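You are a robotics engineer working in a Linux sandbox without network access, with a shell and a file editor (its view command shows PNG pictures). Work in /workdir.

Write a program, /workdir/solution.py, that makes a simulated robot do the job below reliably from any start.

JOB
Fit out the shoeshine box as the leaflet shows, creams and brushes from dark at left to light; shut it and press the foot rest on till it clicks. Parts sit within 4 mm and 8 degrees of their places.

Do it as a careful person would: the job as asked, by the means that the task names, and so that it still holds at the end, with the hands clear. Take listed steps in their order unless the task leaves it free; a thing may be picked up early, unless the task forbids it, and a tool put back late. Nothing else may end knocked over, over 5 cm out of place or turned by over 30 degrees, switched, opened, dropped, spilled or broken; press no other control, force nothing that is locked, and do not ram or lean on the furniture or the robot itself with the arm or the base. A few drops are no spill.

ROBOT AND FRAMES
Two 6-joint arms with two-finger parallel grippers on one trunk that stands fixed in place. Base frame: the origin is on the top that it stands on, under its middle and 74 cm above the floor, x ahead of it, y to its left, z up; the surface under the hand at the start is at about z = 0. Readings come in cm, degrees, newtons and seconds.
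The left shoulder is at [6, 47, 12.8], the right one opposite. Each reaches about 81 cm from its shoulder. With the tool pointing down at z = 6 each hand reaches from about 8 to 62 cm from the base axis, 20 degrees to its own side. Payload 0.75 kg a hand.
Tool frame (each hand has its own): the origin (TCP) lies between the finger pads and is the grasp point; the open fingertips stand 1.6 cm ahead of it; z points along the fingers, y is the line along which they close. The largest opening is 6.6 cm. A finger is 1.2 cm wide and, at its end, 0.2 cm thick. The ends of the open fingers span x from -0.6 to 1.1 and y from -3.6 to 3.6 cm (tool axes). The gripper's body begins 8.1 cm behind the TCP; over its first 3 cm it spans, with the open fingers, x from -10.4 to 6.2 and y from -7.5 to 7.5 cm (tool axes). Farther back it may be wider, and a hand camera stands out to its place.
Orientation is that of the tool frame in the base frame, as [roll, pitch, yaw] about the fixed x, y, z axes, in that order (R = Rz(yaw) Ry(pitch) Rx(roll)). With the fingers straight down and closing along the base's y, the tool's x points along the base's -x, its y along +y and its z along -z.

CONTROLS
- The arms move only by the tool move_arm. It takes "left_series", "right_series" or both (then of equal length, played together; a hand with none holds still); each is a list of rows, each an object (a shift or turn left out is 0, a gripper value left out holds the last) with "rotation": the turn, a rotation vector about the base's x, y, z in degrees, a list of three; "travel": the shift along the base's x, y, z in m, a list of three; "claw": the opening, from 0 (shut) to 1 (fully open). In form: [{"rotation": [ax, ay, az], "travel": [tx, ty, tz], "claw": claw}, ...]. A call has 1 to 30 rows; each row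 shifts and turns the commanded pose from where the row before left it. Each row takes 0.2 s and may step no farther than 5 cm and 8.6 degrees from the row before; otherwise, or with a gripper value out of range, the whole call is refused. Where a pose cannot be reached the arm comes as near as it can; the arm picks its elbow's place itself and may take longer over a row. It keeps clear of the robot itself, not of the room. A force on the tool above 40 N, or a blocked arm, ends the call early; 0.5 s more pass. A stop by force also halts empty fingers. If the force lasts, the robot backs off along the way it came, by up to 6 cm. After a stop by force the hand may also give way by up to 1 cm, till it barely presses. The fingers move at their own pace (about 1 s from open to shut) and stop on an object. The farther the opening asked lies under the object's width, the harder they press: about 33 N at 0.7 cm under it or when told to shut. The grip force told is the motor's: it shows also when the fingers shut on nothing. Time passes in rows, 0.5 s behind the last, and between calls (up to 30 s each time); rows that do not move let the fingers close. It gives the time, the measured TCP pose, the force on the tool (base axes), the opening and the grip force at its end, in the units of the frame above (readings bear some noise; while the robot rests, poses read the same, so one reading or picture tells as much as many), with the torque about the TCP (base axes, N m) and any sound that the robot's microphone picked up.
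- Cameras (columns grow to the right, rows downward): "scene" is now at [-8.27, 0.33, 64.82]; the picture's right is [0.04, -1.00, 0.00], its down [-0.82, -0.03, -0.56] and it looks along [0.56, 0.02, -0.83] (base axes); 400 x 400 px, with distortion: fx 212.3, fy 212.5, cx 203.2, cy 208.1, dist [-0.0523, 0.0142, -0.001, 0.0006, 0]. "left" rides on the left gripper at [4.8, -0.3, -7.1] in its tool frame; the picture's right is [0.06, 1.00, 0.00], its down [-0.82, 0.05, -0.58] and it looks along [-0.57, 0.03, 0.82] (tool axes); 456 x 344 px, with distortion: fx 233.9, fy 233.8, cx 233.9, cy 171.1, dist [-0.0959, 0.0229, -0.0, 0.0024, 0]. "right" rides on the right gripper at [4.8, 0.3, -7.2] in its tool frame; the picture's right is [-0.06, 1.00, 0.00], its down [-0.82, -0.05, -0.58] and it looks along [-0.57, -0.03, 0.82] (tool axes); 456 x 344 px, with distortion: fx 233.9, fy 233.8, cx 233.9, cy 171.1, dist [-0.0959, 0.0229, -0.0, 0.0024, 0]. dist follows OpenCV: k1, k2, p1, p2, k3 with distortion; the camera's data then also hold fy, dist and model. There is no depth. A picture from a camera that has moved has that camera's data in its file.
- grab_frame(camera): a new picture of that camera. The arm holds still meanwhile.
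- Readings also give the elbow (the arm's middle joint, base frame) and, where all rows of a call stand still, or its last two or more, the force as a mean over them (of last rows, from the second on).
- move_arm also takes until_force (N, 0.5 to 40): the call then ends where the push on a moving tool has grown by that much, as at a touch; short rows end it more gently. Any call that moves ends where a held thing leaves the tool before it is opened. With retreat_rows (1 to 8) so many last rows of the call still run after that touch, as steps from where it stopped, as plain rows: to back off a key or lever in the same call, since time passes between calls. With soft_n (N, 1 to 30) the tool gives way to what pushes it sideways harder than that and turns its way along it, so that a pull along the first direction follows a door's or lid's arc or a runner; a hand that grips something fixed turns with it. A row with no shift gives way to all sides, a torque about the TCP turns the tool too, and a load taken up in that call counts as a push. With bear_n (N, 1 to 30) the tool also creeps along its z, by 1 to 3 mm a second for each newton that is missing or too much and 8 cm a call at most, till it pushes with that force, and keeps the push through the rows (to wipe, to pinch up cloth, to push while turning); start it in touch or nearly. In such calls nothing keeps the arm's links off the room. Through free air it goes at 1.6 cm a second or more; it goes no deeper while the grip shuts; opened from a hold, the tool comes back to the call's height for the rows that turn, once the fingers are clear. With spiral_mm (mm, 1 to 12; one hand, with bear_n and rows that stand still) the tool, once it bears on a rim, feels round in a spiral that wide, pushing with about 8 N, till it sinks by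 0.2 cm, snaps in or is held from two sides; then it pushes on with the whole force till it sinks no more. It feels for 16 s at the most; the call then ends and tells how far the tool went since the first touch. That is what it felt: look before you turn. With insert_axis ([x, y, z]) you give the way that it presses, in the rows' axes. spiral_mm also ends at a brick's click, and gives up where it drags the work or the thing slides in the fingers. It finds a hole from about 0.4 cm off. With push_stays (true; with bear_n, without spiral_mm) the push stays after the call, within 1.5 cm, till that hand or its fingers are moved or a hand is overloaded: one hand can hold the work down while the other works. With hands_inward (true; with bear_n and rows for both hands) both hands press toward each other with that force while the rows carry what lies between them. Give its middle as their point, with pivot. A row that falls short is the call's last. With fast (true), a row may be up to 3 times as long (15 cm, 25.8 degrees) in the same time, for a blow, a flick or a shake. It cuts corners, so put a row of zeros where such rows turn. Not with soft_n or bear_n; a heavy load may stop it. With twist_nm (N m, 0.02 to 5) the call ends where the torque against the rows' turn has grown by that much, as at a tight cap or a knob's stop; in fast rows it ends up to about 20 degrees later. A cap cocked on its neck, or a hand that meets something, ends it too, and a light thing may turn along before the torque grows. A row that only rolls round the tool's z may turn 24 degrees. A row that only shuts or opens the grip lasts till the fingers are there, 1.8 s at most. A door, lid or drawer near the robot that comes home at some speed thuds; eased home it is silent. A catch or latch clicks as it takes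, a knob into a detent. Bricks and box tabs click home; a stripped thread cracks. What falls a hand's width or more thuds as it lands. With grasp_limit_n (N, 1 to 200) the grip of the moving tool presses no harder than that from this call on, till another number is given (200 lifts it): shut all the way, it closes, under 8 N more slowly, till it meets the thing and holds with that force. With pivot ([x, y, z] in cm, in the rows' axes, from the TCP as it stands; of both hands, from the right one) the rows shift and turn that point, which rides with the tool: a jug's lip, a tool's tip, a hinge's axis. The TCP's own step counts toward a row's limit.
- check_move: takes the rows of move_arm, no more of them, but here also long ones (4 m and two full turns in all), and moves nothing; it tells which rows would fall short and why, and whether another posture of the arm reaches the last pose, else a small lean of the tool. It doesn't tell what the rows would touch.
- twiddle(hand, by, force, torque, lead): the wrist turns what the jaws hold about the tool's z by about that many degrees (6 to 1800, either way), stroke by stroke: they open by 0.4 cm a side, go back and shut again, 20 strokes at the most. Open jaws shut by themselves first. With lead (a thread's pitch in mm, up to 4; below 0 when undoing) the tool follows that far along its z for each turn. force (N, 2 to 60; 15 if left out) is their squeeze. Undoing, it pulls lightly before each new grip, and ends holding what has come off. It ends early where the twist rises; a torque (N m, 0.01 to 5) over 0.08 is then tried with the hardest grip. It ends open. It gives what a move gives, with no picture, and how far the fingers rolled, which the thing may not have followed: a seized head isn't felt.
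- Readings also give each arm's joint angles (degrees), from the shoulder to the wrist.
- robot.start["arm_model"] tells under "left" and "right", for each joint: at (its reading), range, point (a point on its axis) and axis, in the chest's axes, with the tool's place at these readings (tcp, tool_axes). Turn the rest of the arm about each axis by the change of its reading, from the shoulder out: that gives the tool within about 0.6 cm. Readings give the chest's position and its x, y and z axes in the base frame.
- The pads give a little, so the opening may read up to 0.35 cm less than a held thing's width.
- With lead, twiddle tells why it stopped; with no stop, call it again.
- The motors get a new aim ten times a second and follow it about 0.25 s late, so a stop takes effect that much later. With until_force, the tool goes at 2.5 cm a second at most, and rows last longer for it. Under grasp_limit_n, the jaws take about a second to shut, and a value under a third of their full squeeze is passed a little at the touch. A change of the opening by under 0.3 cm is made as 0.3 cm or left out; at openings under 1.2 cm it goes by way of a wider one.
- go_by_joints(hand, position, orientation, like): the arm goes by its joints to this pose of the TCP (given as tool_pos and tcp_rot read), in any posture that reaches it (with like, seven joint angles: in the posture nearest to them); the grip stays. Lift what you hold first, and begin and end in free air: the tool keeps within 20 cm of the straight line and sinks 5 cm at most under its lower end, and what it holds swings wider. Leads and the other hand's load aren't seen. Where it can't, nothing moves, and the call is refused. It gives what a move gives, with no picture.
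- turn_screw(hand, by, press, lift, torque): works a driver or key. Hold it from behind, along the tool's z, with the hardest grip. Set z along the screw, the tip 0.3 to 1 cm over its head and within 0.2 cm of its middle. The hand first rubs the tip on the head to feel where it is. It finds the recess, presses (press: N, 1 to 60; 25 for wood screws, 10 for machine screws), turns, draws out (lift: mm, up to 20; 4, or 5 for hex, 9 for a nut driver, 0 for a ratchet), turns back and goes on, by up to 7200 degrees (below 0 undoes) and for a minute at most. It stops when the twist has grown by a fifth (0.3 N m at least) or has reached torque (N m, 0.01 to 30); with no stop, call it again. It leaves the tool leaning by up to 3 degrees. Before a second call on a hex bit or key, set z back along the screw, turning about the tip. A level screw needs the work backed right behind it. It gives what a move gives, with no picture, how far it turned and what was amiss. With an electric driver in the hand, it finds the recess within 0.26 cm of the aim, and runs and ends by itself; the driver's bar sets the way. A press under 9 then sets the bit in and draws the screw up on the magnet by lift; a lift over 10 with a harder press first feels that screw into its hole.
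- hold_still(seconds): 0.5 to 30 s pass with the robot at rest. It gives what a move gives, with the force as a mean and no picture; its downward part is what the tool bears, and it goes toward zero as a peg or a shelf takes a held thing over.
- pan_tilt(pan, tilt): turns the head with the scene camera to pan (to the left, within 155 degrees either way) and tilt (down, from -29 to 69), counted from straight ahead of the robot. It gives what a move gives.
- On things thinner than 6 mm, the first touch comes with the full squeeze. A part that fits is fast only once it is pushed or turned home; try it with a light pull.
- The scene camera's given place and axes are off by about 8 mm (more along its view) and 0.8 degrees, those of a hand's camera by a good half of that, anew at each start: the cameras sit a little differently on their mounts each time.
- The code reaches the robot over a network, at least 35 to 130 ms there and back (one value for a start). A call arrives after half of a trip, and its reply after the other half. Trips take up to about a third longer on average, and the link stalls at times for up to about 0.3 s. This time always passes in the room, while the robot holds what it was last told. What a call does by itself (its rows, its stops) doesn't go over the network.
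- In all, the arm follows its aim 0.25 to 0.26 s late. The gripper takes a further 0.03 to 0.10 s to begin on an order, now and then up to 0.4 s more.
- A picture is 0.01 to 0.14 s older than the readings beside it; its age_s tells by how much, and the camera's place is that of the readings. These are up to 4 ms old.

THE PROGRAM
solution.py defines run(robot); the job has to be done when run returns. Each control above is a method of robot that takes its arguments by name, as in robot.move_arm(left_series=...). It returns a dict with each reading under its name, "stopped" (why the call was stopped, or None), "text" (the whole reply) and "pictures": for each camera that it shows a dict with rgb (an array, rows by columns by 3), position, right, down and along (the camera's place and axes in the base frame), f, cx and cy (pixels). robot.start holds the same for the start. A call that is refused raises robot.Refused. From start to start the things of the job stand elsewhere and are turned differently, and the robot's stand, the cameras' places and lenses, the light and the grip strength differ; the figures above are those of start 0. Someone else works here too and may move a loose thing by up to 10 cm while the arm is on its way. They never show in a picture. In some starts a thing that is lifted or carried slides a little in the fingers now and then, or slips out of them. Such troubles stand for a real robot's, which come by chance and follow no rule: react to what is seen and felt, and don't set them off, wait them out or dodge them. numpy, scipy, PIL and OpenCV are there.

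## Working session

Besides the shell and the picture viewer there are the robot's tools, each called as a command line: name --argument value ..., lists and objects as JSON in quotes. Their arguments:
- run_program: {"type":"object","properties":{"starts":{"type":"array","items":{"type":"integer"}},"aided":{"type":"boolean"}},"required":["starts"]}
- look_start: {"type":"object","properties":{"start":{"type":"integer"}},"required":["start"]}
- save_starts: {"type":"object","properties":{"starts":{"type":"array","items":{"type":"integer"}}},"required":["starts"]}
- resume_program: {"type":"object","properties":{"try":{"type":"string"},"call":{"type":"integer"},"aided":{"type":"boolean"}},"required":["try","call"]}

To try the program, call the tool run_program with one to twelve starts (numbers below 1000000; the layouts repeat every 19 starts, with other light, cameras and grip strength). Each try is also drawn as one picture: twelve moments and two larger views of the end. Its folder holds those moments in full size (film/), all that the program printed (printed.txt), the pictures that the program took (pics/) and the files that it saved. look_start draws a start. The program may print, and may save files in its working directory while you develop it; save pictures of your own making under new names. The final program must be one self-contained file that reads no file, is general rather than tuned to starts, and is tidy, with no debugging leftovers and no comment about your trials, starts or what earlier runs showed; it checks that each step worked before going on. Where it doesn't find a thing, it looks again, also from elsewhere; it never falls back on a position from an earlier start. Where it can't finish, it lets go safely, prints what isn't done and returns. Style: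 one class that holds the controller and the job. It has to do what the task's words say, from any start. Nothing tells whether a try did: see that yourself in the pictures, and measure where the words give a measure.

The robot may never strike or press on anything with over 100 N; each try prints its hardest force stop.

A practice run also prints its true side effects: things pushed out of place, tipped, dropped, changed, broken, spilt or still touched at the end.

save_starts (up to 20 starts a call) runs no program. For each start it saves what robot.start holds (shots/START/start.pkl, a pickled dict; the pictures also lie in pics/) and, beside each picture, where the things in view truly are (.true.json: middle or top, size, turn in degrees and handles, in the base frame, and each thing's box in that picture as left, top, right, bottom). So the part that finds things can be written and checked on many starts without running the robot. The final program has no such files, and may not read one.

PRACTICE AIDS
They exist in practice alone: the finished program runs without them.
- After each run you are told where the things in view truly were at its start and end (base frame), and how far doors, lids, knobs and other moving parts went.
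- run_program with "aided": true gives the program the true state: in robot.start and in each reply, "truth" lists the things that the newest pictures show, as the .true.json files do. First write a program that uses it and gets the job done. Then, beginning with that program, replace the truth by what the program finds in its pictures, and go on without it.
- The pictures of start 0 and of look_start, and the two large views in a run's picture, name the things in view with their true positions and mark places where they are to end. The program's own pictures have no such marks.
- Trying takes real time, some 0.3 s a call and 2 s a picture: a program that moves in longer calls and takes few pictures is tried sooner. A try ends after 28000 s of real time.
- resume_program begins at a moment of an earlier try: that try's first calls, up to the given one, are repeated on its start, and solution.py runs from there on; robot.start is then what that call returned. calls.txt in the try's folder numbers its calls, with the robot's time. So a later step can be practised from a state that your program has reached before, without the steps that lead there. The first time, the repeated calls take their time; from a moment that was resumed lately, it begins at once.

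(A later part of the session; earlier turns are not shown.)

View /workdir/pics/m.png

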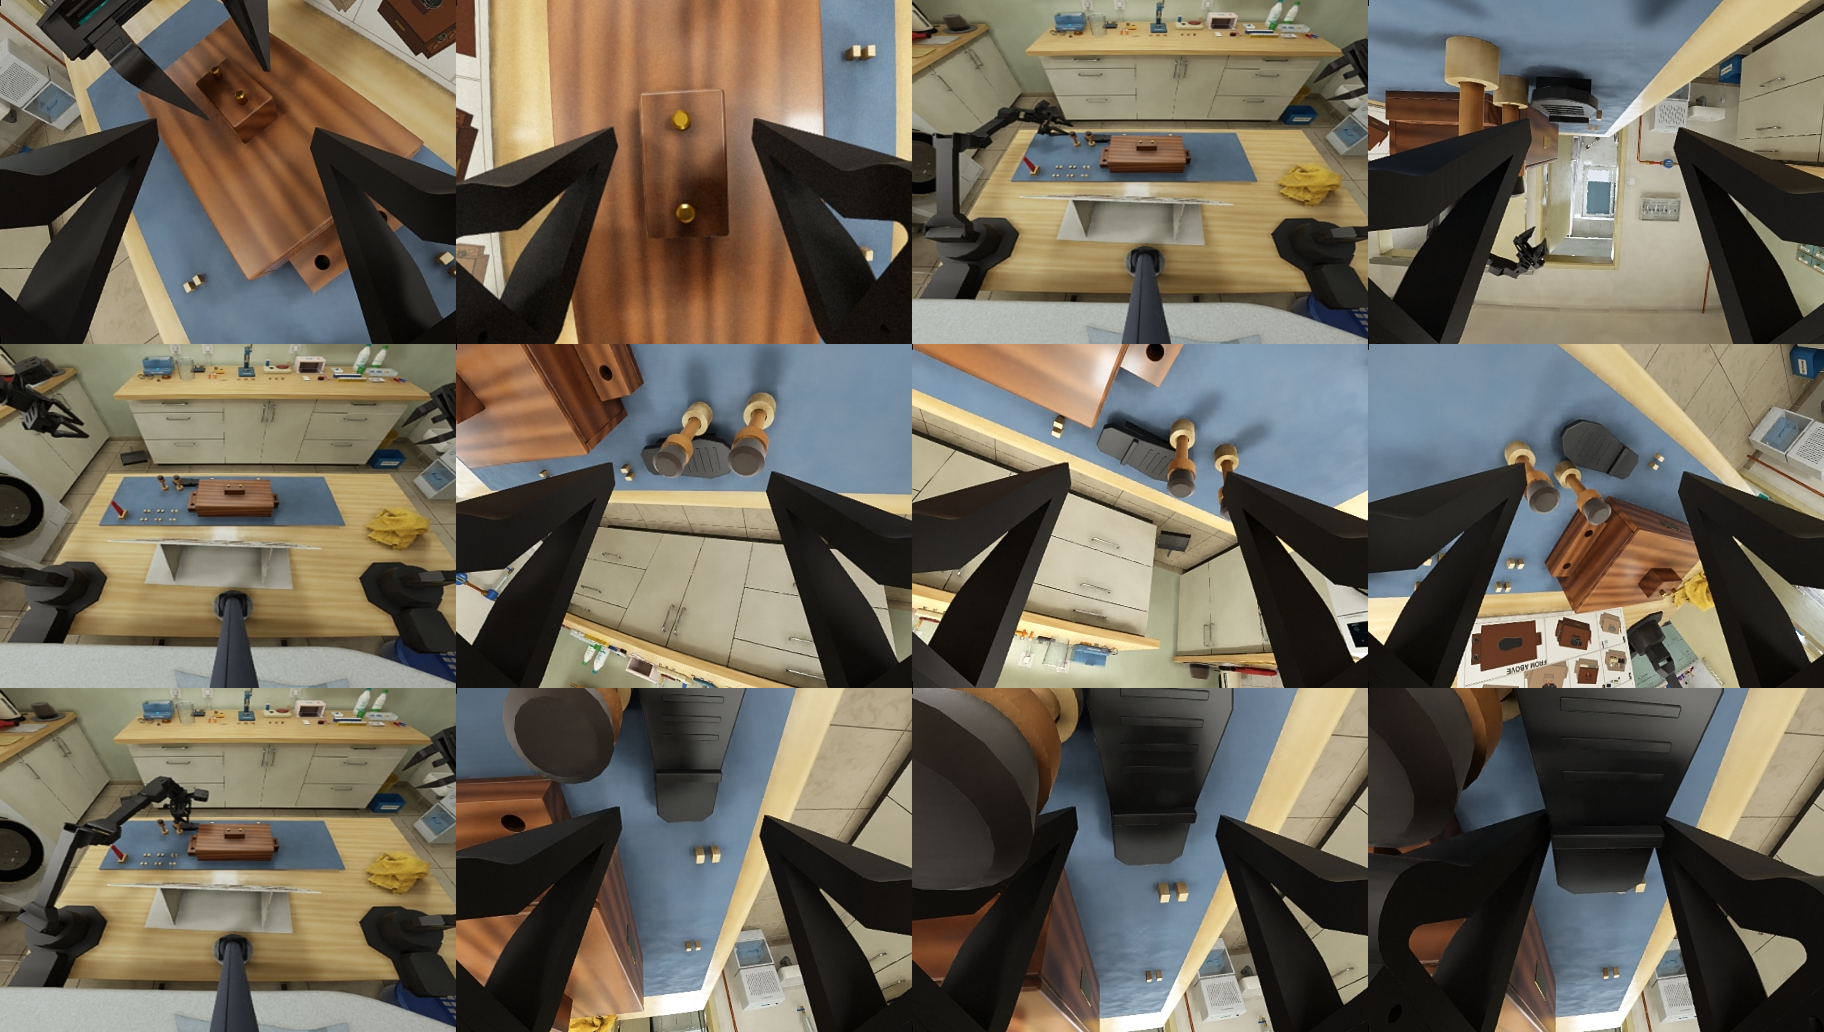

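View /workdir/runs/054_start142/film.png

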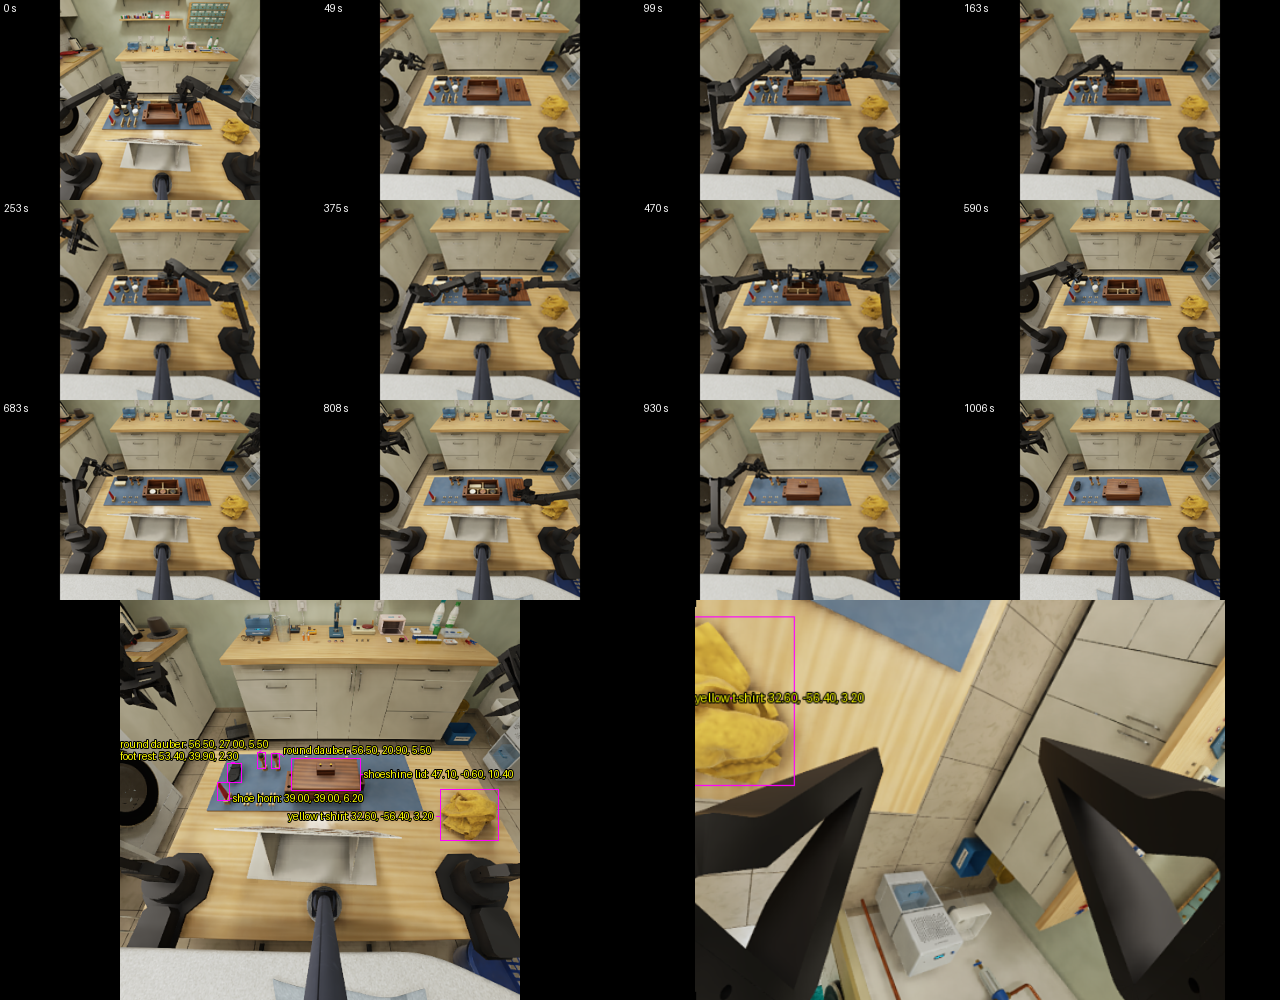

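```bash
cd /workdir && cmp solution.py dev/clean_v4.py && wc -l src/* solution.py
```

```text
   129 src/a_geo.py
   261 src/b_model.py
   230 src/c_vision.py
   270 src/d_find.py
   253 src/e_plan.py
   484 src/f_job.py
   197 src/g_move.py
   568 src/h_skill.py
   124 src/z_dev.py
  2392 solution.py
  4908 total
```

```bash
cd /workdir && cat src/g_move*
```

```text
    # ---------------------------------------------------------------- moving

    def take_in(self, arm, reply):
        """Note a move's readings; a move that ended early leaves the commanded poses in doubt."""
        stopped, short = reply["stopped"], "out of reach" in reply["text"]
        for each in self.arms:
            self.note(each, tool_reading(reply, each.name))
            each.width = reply[each.name + "_gripper_width"]
            if stopped or short and each is arm:
                each.command, each.side, each.adrift = each.reading + each.lead * (not stopped), np.zeros(6), True
        self.clicked |= "snap" in reply["text"] or "click" in reply["text"]
        for each in self.arms:
            if each.held and each.width < 0.4 * each.grip_width:
                thing, each.held = each.held, None
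                self.forget(thing)
                raise RuntimeError(f"the {thing.kind} has slipped out of the fingers")
        return stopped or short

    def anchor(self, arm):
        """In free air, make the commanded pose known by giving it outright; the wrist has to stay bent down."""
        command = np.clip(arm.reading, LOWEST, HIGHEST)
        tool = links(arm, command)[2]
        for _ in range(3):
            reply = self.robot.go_by_joints(
                hand=arm.name, position=tool[:3, 3].tolist(), like=np.insert(command, 2, 0).tolist(),
                orientation=Rotation.from_matrix(tool[:3, :3]).as_euler("xyz", degrees=True).tolist())
            arm.command, arm.adrift = command, reply[arm.name + "_joint angles"][5] < 0
            self.take_in(arm, reply)
            arm.lead, arm.side = np.clip(command - arm.reading, -1.5, 1.5), np.zeros(6)
            if not arm.adrift:
                return

    def send(self, arm, commands):
        """Play commanded joint angles as rows of shifts and turns."""
        rows, before = [], links(arm, arm.command)[2]
        for T in links(arm, np.clip(commands, LOWEST - 5, HIGHEST + 3))[2]:
            travel, rotation = T[:3, 3] - before[:3, 3], twist(T @ inv(before))[3:]
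            count = int(max(norm(travel) / 4.8, norm(rotation) / 8.4)) + 1
            rows += [{"travel": (travel / count / 100).tolist(), "rotation": (rotation / count).tolist()}] * count
            before = T
        arm.command = solve(arm, before)
        for first in range(0, len(rows), 30):
            reply = self.robot.move_arm(**{arm.name + "_series": rows[first:first + 30]})
            if self.take_in(arm, reply):
                raise RuntimeError(f"the {arm.name} arm was stopped: {reply['stopped'] or 'out of reach'}")

    def set_opening(self, arm, width):
        if width == 0 or abs(width - arm.width) > 0.2:
            self.take_in(arm, self.robot.move_arm(**{arm.name + "_series": [{"claw": min(width / WIDEST, 1.0)}]}))

    def drive(self, arm, path, pace):
        """Follow true joint angles, leading each joint by its friction and its sag."""
        tools = links(arm, path)[2]
        turns = Rotation.from_matrix(tools[1:, :3, :3] @ np.swapaxes(tools[:-1, :3, :3], 1, 2)).magnitude()
        efforts = np.maximum(norm(np.diff(tools[:, :3, 3], axis=0)), np.degrees(turns) / 1.8) / pace
        time = np.linspace(0, 1, int(efforts.sum()) + 3)[1:]
        path = resample(path, efforts, time - 0.05 * np.sin(2 * np.pi * time))
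        path = path - self.offsets(arm, path)
        commands, still, far = [], arm.reading, norm(path[-1] - arm.reading) > 5
        for q in path:
            moves = np.abs(q - still) > 0.1
            arm.side, still = np.where(moves, np.sign(q - still), arm.side), np.where(moves, q, still)
            commands.append(q + arm.lead + arm.side * PLAY)
        self.send(arm, commands + commands[-1:] * int(far))
        error = twist(inv(tools[-1]) @ arm.pose)
        if (norm(error[:3]) > 2.5 or norm(error[3:]) > 5) and not arm.adrift:
            arm.adrift = True
            raise RuntimeError(f"the {arm.name} arm is held back")
        arm.lead = np.clip(arm.lead + (1 if far else 0.7) * (path[-1] - arm.reading), -3, 3)

    def straight_path(self, arm, target):
        """The joint angles on the tool's straight way to a pose, or None."""
        rotation, travel = twist(target @ inv(arm.pose))[3:], target[:3, 3] - arm.pose[:3, 3]
        shares = np.linspace(0, 1, 12)[:, None]
        turns = Rotation.from_rotvec(shares * rotation, degrees=True).as_matrix()
        path = solve(arm, pose(turns @ arm.pose[:3, :3], arm.pose[:3, 3] + shares * travel))
        return path if in_range(path, path[0]).all() and np.abs(np.diff(path, axis=0)).max() < 20 else None

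    def glide(self, arm, target, pace=1.0):
        path = self.straight_path(arm, target)
        if path is None:
            raise RuntimeError(f"the {arm.name} arm cannot move straight there")
        self.drive(arm, path, pace)

    def settle(self, arm, target):
        """Come down onto a pose; a miss is learnt and made good by coming down the same way again."""
        self.glide(arm, target)
        for allowed in (0.13, 0.14, 0.15, 0.17, 0.19, 0.22, 0.26, 0.3):
            if norm((target - arm.pose)[:3, 3] * (1, 1, 0.35)) < allowed:
                return
            lead = arm.lead
            self.glide(arm, shifted(target, 1.2 * Z))
            arm.lead = lead
            self.glide(arm, target)

    def lift(self, arm, height):
        """Raise a hand straight up, as far as the arm can."""
        for share in (1, 0.8, 0.6, 0.4, 0.2):
            path = self.straight_path(arm, shifted(arm.pose, share * height * Z))
            if path is not None:
                return self.drive(arm, path, 1.0)

    def nudge(self, arm, step):
        """Shift the commanded pose a little; a reversal of the waist needs an extra push."""
        across = turn(2, arm.angles[0])[:, 1]
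        if abs(step @ across) > 0.04:
            step = step + 0.2 * across * (np.sign(step @ across) - arm.side[0])
        shares = np.linspace(0, 1, int(norm(step) / 0.55) + 2)[1:, None]
        commands = solve(arm, shifted(links(arm, arm.command)[2], shares * step))
        arm.side = np.clip(arm.side + (commands[-1] - arm.command) / PLAY, -1, 1)
        self.send(arm, commands)

    def wiggle(self, arm, target, twirl):
        """Move the held part a little toward a tool pose in a fading circle, which frees the joints.

        On the way it is turned to and fro about the vertical by twirl degrees."""
        foot, aim = (apply(T, arm.held.local[:3, 3])[0] for T in (arm.pose, target))
        goal = shifted(at(yaw=twist(target @ inv(arm.pose))[5]) @ shifted(arm.pose, -foot), aim)
        goal[:2, 3] = 0.7 * goal[:2, 3] + 0.3 * arm.pose[:2, 3]
        step = solve(arm, goal) - arm.angles - arm.side * PLAY
        turning = solve(arm, shifted(at(yaw=twirl) @ shifted(arm.pose, -foot), foot)) - arm.angles
        rates = (solve(arm, shifted(arm.pose, 0.1 * np.array([X, Y]))) - arm.angles).T @ (10, 10j)
        time = np.arange(1, 17)[:, None] / 16
        swing = (0.15 * (1 - time) * rates + (1.6 - 0.6 * time) * PLAY * rates / np.abs(rates)) * (time < 1)
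        self.send(arm, arm.command + step * np.minimum(2.5 * time, 1) + turning * np.sin(2 * np.pi * time)
                  + (swing * np.exp(6.4j * np.pi * time)).real)
        arm.side = np.zeros(6)

    def load(self, arm):
        """The balls of the fingers and of what they hold, in the tool frame."""
        balls = finger_balls(arm.width)[::2]
        if arm.held:
            points = outline(arm.held.body)
            balls = np.r_[balls, np.c_[apply(arm.held.local, points[:, :3]), points[:, 3]]]
        return balls

    def obstacles(self, arm, *without):
        """What an arm has to keep clear of when it travels."""
        return self.bodies(arm.held, *without) + self.arm_bodies(arm.other)

    def route_to(self, arm, goal):
        """A way to true joint angles that lifts the arm as far as it needs, or None."""
        lifts = np.outer((0, 5, 11, 19, 32), np.eye(6)[1])
        routes = [(arm.angles, arm.angles - a, goal - b, goal) for a in lifts for b in lifts]
        away = np.r_[PARKED[:3], (arm.angles + goal)[3:] / 2]
        detours = [(arm.angles, arm.angles - a, away, goal - b, goal) for a in lifts[::2] for b in lifts[::2]]
        for choices in (routes, detours):
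            if (route := best_route(arm, np.array(choices), self.load(arm), self.obstacles(arm))) is not None:
                return route
        return None

    def travel(self, arm, goal):
        route = self.route_to(arm, goal)
        if route is None:
            self.draw_back(arm)
            route = self.route_to(arm, goal)
        if route is None:
            raise RuntimeError(f"no free way for the {arm.name} arm")
        lengths = norm(np.diff(route, axis=0) * LEVERS)
        self.drive(arm, resample(route, lengths, np.linspace(0, 1, 120)), 3.0)

    def park(self, arm):
        goal = PARKED + np.clip(arm.angles, -60, 60) * (0, 0, 0, 0.5, 0, 1)
        if norm((goal - arm.angles)[:3]) > 8:
            self.travel(arm, goal)
        if arm.adrift:
            self.anchor(arm)

    def raise_arms(self):
        for arm in self.arms:
            for goal in (np.r_[arm.angles[0], PARKED[1:3], arm.angles[3:]], PARKED):
                self.drive(arm, np.linspace(arm.angles, goal, 20), 3.0)

    def draw_back(self, arm):
        """Get a hand out of close quarters by the straight ways that leave it most room."""
        for _ in range(3):
            obstacles, load, best = self.obstacles(arm), self.load(arm), (0.0, None)
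            balls = np.r_[load, PALM_BALLS]
            now = clearance(obstacles, arm.pose, balls, 4)
            for way in unit(np.array([Z, -arm.pose[:3, 2], Z - arm.pose[:3, 2], Z - X, Z + Y, Z - Y])):
                path = self.straight_path(arm, shifted(arm.pose, 5 * way))
                if now < 2.5 and path is not None:
                    upper, fore, tool = links(arm, path)
                    room = np.minimum(clearance(obstacles, tool, balls, 4), arm_clearance(obstacles, upper, fore) + 1)
                    gain = room[-1] - room[0] + 0.3 * way[2] - 5 * max(min(room[0], 0.5) - room.min() - 0.1, 0)
                    best = max(best, (gain, path), key=lambda option: option[0])
            if best[1] is None:
                return
            self.drive(arm, best[1], 1.0)

    def opening_for(self, tool, width, obstacles):
        """The widest useful opening around a part that leaves the fingers some room."""
        spares = np.array([2.0, 1.5, 1.1, 0.8, 0.5])
        openings = np.clip(width + spares, 1.25, WIDEST)
        room = clearance(obstacles[2:], tool, finger_balls(openings), 2)
        return openings[np.argmax(np.minimum(spares / 2, room) + 0.01 * spares)]
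```

```bash
cd /workdir && cat src/h_skill.py | head -300
```

```text
    # -------------------------------------------------------------- planning

    def seat_of(self, step):
        _, support, place = STEPS[step]
        return self.place_of(self.thing(support)) @ place

    def rise_for(self, step):
        """How high over its seat a part is clear of the box."""
        kind, _, place = STEPS[step]
        return 9.6 - place[2, 3] if place[2, 3] < 1 else HANDLING[kind].gate + 2.2

    def lift_for(self, thing, T):
        """How far a part is lifted straight up from a pose: out of its stand, or out of the box."""
        box = self.thing("box")
        inside = (np.abs(apply(inv(self.place_of(box)) @ T, thing.body.centre)[0]) < box.body.half)[:2].all()
        return max(3.2, 10.5 - apply(T, thing.body.corners)[:, 2].min()) if inside else 3.2

    def whim(self, shape_of):
        """Random extra costs, so that a step that went wrong is tried in another way."""
        return self.random.uniform(0, 0.4 * self.setbacks, np.shape(shape_of))

    def placing(self, arm, thing, step, grips, widths):
        return placing_cost(arm, thing.kind, self.seat_of(step), self.rise_for(step), grips, widths,
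                            self.bodies(thing))

    def way_costs(self, thing, step, starts):
        """For each arm and grasp: the cost of starting with it and getting the part to its seat."""
        table, copies = grasps(thing.kind), len(HANDLING[thing.kind].turns)
        latest = [self.placing(arm, thing, step, table.poses, table.widths)[0] + table.costs for arm in self.arms]
        totals = starts + np.tile(latest, copies)
        for passes in range(1, 4):
            if totals.min() < starts.min() + passes * HANDOVER_COST + 0.5:
                break
            latest = [relay_cost(thing.kind, costs) for costs in latest[::-1]]
            totals = np.minimum(totals, starts + np.tile(latest, copies))
        return totals + self.whim(totals)

    def plan_pick(self, thing, step, T):
        """The arm and the grasp with which a part gets from a pose to a step's seat, if any, most easily."""
        table, lift = all_grasps(thing.kind), self.lift_for(thing, T)
        costs, tools = zip(*(picking_cost(arm, T @ table.poses, table.widths, self.bodies(thing), lift)
                             for arm in self.arms))
        costs = np.array(costs)
        totals = costs + table.costs + self.whim(costs) if step is None else self.way_costs(thing, step, costs)
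        side, k = np.unravel_index(totals.argmin(), totals.shape)
        return SimpleNamespace(cost=totals.min(), thing=thing, arm=self.arms[side], grip=table.poses[k],
                               width=table.widths[k], tool=inv(T) @ tools[side][k], lift=lift)

    def plan_handover(self, thing, step):
        """Where the other hand takes over the held part, and with which grasp."""
        table, giver, grip = all_grasps(thing.kind), thing.parent, inv(thing.local)
        sharing = sharing_cost(grip, giver.width, table.poses, table.widths)
        costs = self.way_costs(thing, step, np.array([sharing + (np.inf if arm is giver else 0)
                                                      for arm in self.arms])).min(0)
        places = apply(self.place_of(self.thing("box")), np.array(spots((-6, 1), (-8, 0, 8), (17, 22))))
        best = SimpleNamespace(cost=np.inf)
        for k in varied(table.poses, costs, 20):
            if costs[k] + 0.7 < best.cost:
                extra, part = meeting(thing.body, giver, grip, giver.other, table.poses[k], places, self.bodies(thing))
                if costs[k] + extra < best.cost:
                    best = SimpleNamespace(cost=costs[k] + extra, part=part, thing=thing, arm=giver.other,
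                                           grip=table.poses[k], tool=table.poses[k], width=table.widths[k])
        return best

    # ---------------------------------------------------------------- skills

    def take_hold(self, plan):
        """Bring the fingers around a part, shut them, and make sure that they hold it."""
        arm, thing, planned = plan.arm, plan.thing, plan.thing.local

        def aim(back):
            return backed(self.place_of(thing) @ plan.tool, back)

        self.set_opening(arm, self.opening_for(aim(0), plan.width, self.obstacles(arm, thing)))
        self.travel(arm, solve(arm, aim(STANDOFF)))
        if not self.is_arm(thing.parent):
            self.look(self.head)
        for back in (STANDOFF / 2, 0):
            self.loosen(thing, lying(thing.body, self.place_of(thing), (0.1, 0.1, 0.03, 0.3, 0.3, 0.8)))
            self.look(arm.eye, thing)
            self.check_scene()
            if self.is_arm(thing.parent) and has_slid(thing, planned, 1.6):
                raise RuntimeError(f"the {thing.kind} has slid in the fingers")
            self.glide(arm, aim(back))
        flat = np.ptp(apply(self.place_of(thing), thing.body.corners)[:, 2]) < 1 and thing.parent is None
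        for allowed in (1.8, 1.0, 0.7):
            error = (apply(aim(0), PINCH) - apply(arm.pose, PINCH))[0]
            if norm(error) > allowed:
                self.glide(arm, backed(arm.pose, STANDOFF / 2))
                raise RuntimeError(f"the fingers do not get around the {thing.kind}")
            if norm(error) > 0.22:
                self.nudge(arm, 0.8 * error)
        if flat:
            self.nudge(arm, -0.6 * Z)
        held = inv(arm.pose) @ self.place_of(thing)
        self.set_opening(arm, 0)
        if not max(plan.width - 0.5, 0.12) < arm.width < plan.width + 0.4:
            self.set_opening(arm, min(max(plan.width, arm.width) + 1, WIDEST))
            raise RuntimeError(f"the fingers missed the {thing.kind}")
        return held

    def attach(self, plan, held):
        """The pads have centred the part and turned it square to them."""
        arm, thing = plan.arm, plan.thing
        middle, closing = apply(held @ plan.grip, PINCH)[0], (held @ plan.grip)[:3, 1]
        square = motion(np.r_[0, 0, 0, np.degrees(np.cross(closing, Y))])
        thing.local = shifted(square @ shifted(held, -middle), middle * (1, 0, 1))
        self.reset(thing, arm, thing.local, in_hand(thing, 0.12, 2, 0.7))
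        arm.held, arm.grip_width, self.clicked = thing, arm.width, False

    def handiest(self, kind, step=None):
        """The cheapest plan for any of the loose parts of a kind."""
        loose = [thing for thing in self.things if thing.kind == kind and thing.step is None]
        return min((self.plan_pick(thing, step, self.place_of(thing)) for thing in loose), key=lambda plan: plan.cost)

    def fetch(self, step):
        """Take a part for a step; if it lies awkwardly, it is first set down elsewhere."""
        kind = STEPS[step][0]
        plan = self.handiest(kind, step)
        if plan.cost >= HANDLING[kind].awkward:
            self.set_down(self.pick_up(self.handiest(kind), step).parent, step)
            self.recover()
            plan = self.handiest(kind, step)
        return self.pick_up(plan, step)

    def pick_up(self, plan, step):
        self.reached_for = plan.thing
        if np.isinf(plan.cost):
            raise RuntimeError(f"no way to get the {plan.thing.kind} to its place")
        self.park(plan.arm.other)
        self.attach(plan, self.take_hold(plan))
        self.reached_for = None
        self.lift(plan.arm, plan.lift)
        self.look(plan.arm.eye, plan.thing)
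        if plan.thing.quality == 0:
            self.lift(plan.arm, 5)
            self.watch(plan.thing, step, [self.place_of(plan.thing)])
        return plan.thing

    def carry(self, arm, target):
        """Bring the held part to a pose; it may slide in the fingers on the way."""
        self.travel(arm, solve(arm, target @ inv(arm.held.local)))
        self.loosen(arm.held, in_hand(arm.held, 0.2, 2.5, 0.15))

    def hand_over(self, thing, step):
        """Pass a part to the other hand, unless it is seen to have slid in the fingers."""
        giver, planned, plan = thing.parent, thing.local, self.plan_handover(thing, step)
        if np.isinf(plan.cost):
            self.set_down(giver, step)
            raise RuntimeError(f"no way to hand over the {thing.kind}")
        self.park(plan.arm)
        self.carry(giver, plan.part)
        self.look(giver.eye, thing)
        if self.setbacks or not thing.quality:
            self.watch(thing, step, [plan.part])
        if has_slid(thing, planned):
            return
        self.attach(plan, self.take_hold(plan))
        giver.held = None
        self.set_opening(giver, max(giver.width + 1.3, 1.5))
        self.glide(giver, backed(giver.pose, STANDOFF))
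        self.look(giver.eye, thing)
        self.park(giver)

    def set_down(self, arm, step=None):
        """Put the held part on a free patch of the board, from where it can be taken to its seat."""
        thing, count, board = arm.held, 10000, self.place_of(self.thing("board"))
        places = apply(board, self.random.uniform((-11, -37, 0.2), (11, 37, 1.5), (count, 3))) + BOARD_TOP * Z
        parts = pose(turn(2, self.random.uniform(0, 360, count))) @ self.random.choice(rests_of(thing.kind), count)
        parts = shifted(parts, places)
        tools, obstacles = parts @ inv(thing.local), self.bodies(thing) + [(BESIDE_BOARD, board)]
        overhang = (np.abs(apply(inv(board) @ parts, thing.body.corners)) - SHAPES["board"].half)[..., :2].max((1, 2))
        costs = (strain(clearance(obstacles[2:], parts, outline(thing.body, 40), 4), 0.7, 4)
                 + reach_cost(arm, [tools, shifted(tools, 6 * Z)], arm.width + 1, obstacles, (0.1, 0.8))
                 + 3 * places[:, 2] - parts[:, 2, 2] + 0.4 * np.maximum(overhang, 0))
        costs[np.argsort(costs)[300:]] = np.inf
        left = np.isfinite(costs)
        costs[left] += strain(gap_between(obstacles[2:-1], thing.body, parts[left], 2), 0.7, 2)
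        choices = varied(tools, costs, 10, 9)
        if not len(choices):
            raise RuntimeError(f"no room to set down the {thing.kind}")
        if step is not None:
            costs[choices] += [2 * min(self.plan_pick(thing, step, T).cost, 20) for T in parts[choices]]
        best = choices[costs[choices].argmin()]
        self.park(arm.other)
        self.carry(arm, shifted(parts[best], 6 * Z))
        self.glide(arm, tools[best])
        arm.held = None
        self.forget(thing)
        self.set_opening(arm, min(arm.width + 1.3, WIDEST))
        self.lift(arm, 6)

    def watch_posts(self, arm, thing, parts):
        """Poses for the free hand, the best first, from which its camera tells most about a held part."""
        hands = [(body, T @ inv(thing.local)) for T in parts
                 for body in (fingers_shape(round(arm.other.width + 1, 1)), link_shape(PALM))]
        obstacles = (self.obstacles(arm) + hands + [(thing.body, T) for T in parts]
                     + [(BESIDE_BOARD, self.place_of(self.thing("board")))])
        tools = viewpoints(arm.eye.local, apply(parts[0], thing.body.centre * 0.5)[0],
                           norm(thing.body.half) * 0.6 + np.array([13, 17, 22]), (25, 40, 55, 68))
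        cost = reach_cost(arm, [tools.reshape(-1, 4, 4)], WIDEST, obstacles, (2.5, 4.5)).reshape(tools.shape[:2])
        cost += 0.002 * norm(solve(arm, tools) - arm.angles) + self.whim(cost)
        tools, cost = tools[np.arange(len(cost)), cost.argmin(1)], cost.min(1)
        scene, choices = self.bodies(thing) + hands[:2], varied(tools, cost, 30, 5)
        slopes = np.vstack([adjoint(at(*-corner))[:3] for corner in foot_corners(thing.body)])
        known = np.linalg.inv(in_hand(thing, 0.3, 3, 1.5))
        totals = np.full(len(cost), np.inf)
        for k in choices:
            W = inv(tools[k] @ arm.eye.local)
            others = [(body, W @ T) for body, T in scene] + [(fingers_shape(WIDEST), inv(arm.eye.local))]
            edges = trace(arm.lens, thing.body, W @ parts[0], others)
            doubt = np.linalg.inv(known + (edges.jacobian.T * np.minimum(edges.length * 0.02, 0.2)) @ edges.jacobian)
            totals[k] = cost[k] + 15 * np.sqrt(np.trace(slopes @ doubt @ slopes.T) / 4)
        return tools[varied(tools, totals, 4, 12)]

    def watch(self, thing, step, parts):
        """Look at a held part from the side; the free hand stays where it can follow it to some poses."""
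        arm = thing.parent
        self.set_opening(arm.other, WIDEST)
        for tool in self.watch_posts(arm.other, thing, parts):
            if self.route_to(arm.other, solve(arm.other, tool)) is not None:
                self.travel(arm.other, solve(arm.other, tool))
                self.look_with_both(arm, thing)
                if thing.quality:
                    return
        self.set_down(arm, step)
        raise RuntimeError(f"the {thing.kind} is not to be made out in the fingers")

    def look_with_both(self, arm, thing):
        """Look from the side and from the hand that has the part; the view from the side counts."""
        self.look(arm.other.eye, thing, keen=True)
        quality, seen = thing.quality, thing.local
        self.look(arm.eye, thing)
        if quality is not None:
            thing.quality = quality
            if arm.held and has_slid(thing, seen):
                self.look(arm.other.eye, thing, keen=True)

    def jostle(self, thing):
        """A held part has touched its seat: it may have turned in the fingers, bent the arm and shoved the box."""
        self.loosen(thing, in_hand(thing, 0.05, 2))
        self.loosen(thing.parent, np.diag(0.3 * DRIFT))
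        self.loosen(self.thing("box"), spread((0.15, 0.15, 0, 0, 0, 0.6)))

    def heights(self, thing, step):
        """How high over its seat the corners of a part's foot are."""
        return apply(inv(self.seat_of(step)) @ self.place_of(thing), foot_corners(thing.body))[:, 2]

    def aim(self, thing, step, release, height):
        """The tool pose that holds a part at a height over its seat."""
        return self.seat_of(step) @ shifted(release, (height - release[2, 3]) * Z) @ inv(thing.local)

    def release_for(self, thing, step):
        """The pose, on its seat, in which the hand can let go of a part as it holds it, or None."""
        arm = thing.parent
        cost, release = self.placing(arm, thing, step, inv(thing.local)[None], np.array([arm.width + 0.1]))
        return release[0] if np.isfinite(cost[0]) else None

    def deliver(self, thing, step):
        """Get a held part onto its seat, by way of the other hand if need be."""
        put_in = self.work_in if HANDLING[thing.kind].gate else self.lower
        for _ in range(7):
            release = self.release_for(thing, step)
            if release is None:
                self.hand_over(thing, step)
            elif self.line_up(thing, step, release) and put_in(thing, step, release):
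                return self.let_go(thing, step, release)
        self.set_down(thing.parent, step)
        raise RuntimeError(f"no good hold on the {thing.kind}")

    def still_fits(self, thing, step, release, planned):
        """Whether the hand can go on with a part that may have slid in the fingers."""
        if not has_slid(thing, planned):
            return True
        arm = thing.parent
        stations = [self.aim(thing, step, release, height)[None] for height in (release[2, 3], self.rise_for(step))]
        return np.isfinite(reach_cost(arm, stations, arm.width + 0.3, self.bodies(thing), (-0.05, 0.6))[0])

    def line_up(self, thing, step, release):
        """Bring a part over its seat under both cameras; False if it has slid too far in the fingers."""
        arm, rules, rise, drop = thing.parent, HANDLING[thing.kind], self.rise_for(step), release[2, 3]
        inward = np.sign(inv(STEPS[step][2])[1, 3]) * Y
        entry = min((shifted(release @ at(yaw=askew), shift * inward) for shift, askew in rules.entries),
                    key=lambda T: posture_cost(solve(arm, self.aim(thing, step, T, rise))))
        planned = thing.local
        self.park(arm.other)
        self.carry(arm, self.aim(thing, step, entry, rise) @ thing.local)
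        self.watch(thing, step, [self.seat_of(step) @ shifted(release, (height - drop) * Z)
                                 for height in (max(rules.gate, drop) + 1, drop, rise)])
        self.check_scene()
        if not self.still_fits(thing, step, release, planned):
            return False
        if norm(twist(inv(self.place_of(thing)) @ self.seat_of(step) @ entry) / (0.4, 0.4, np.inf, 2, 2, 5)) > 1:
            self.glide(arm, self.aim(thing, step, entry, rise - 0.5))
        if np.any(rules.entries):
            self.glide(arm, self.aim(thing, step, entry, rules.gate + 1.4))
        return True

    def lower(self, thing, step, release):
```

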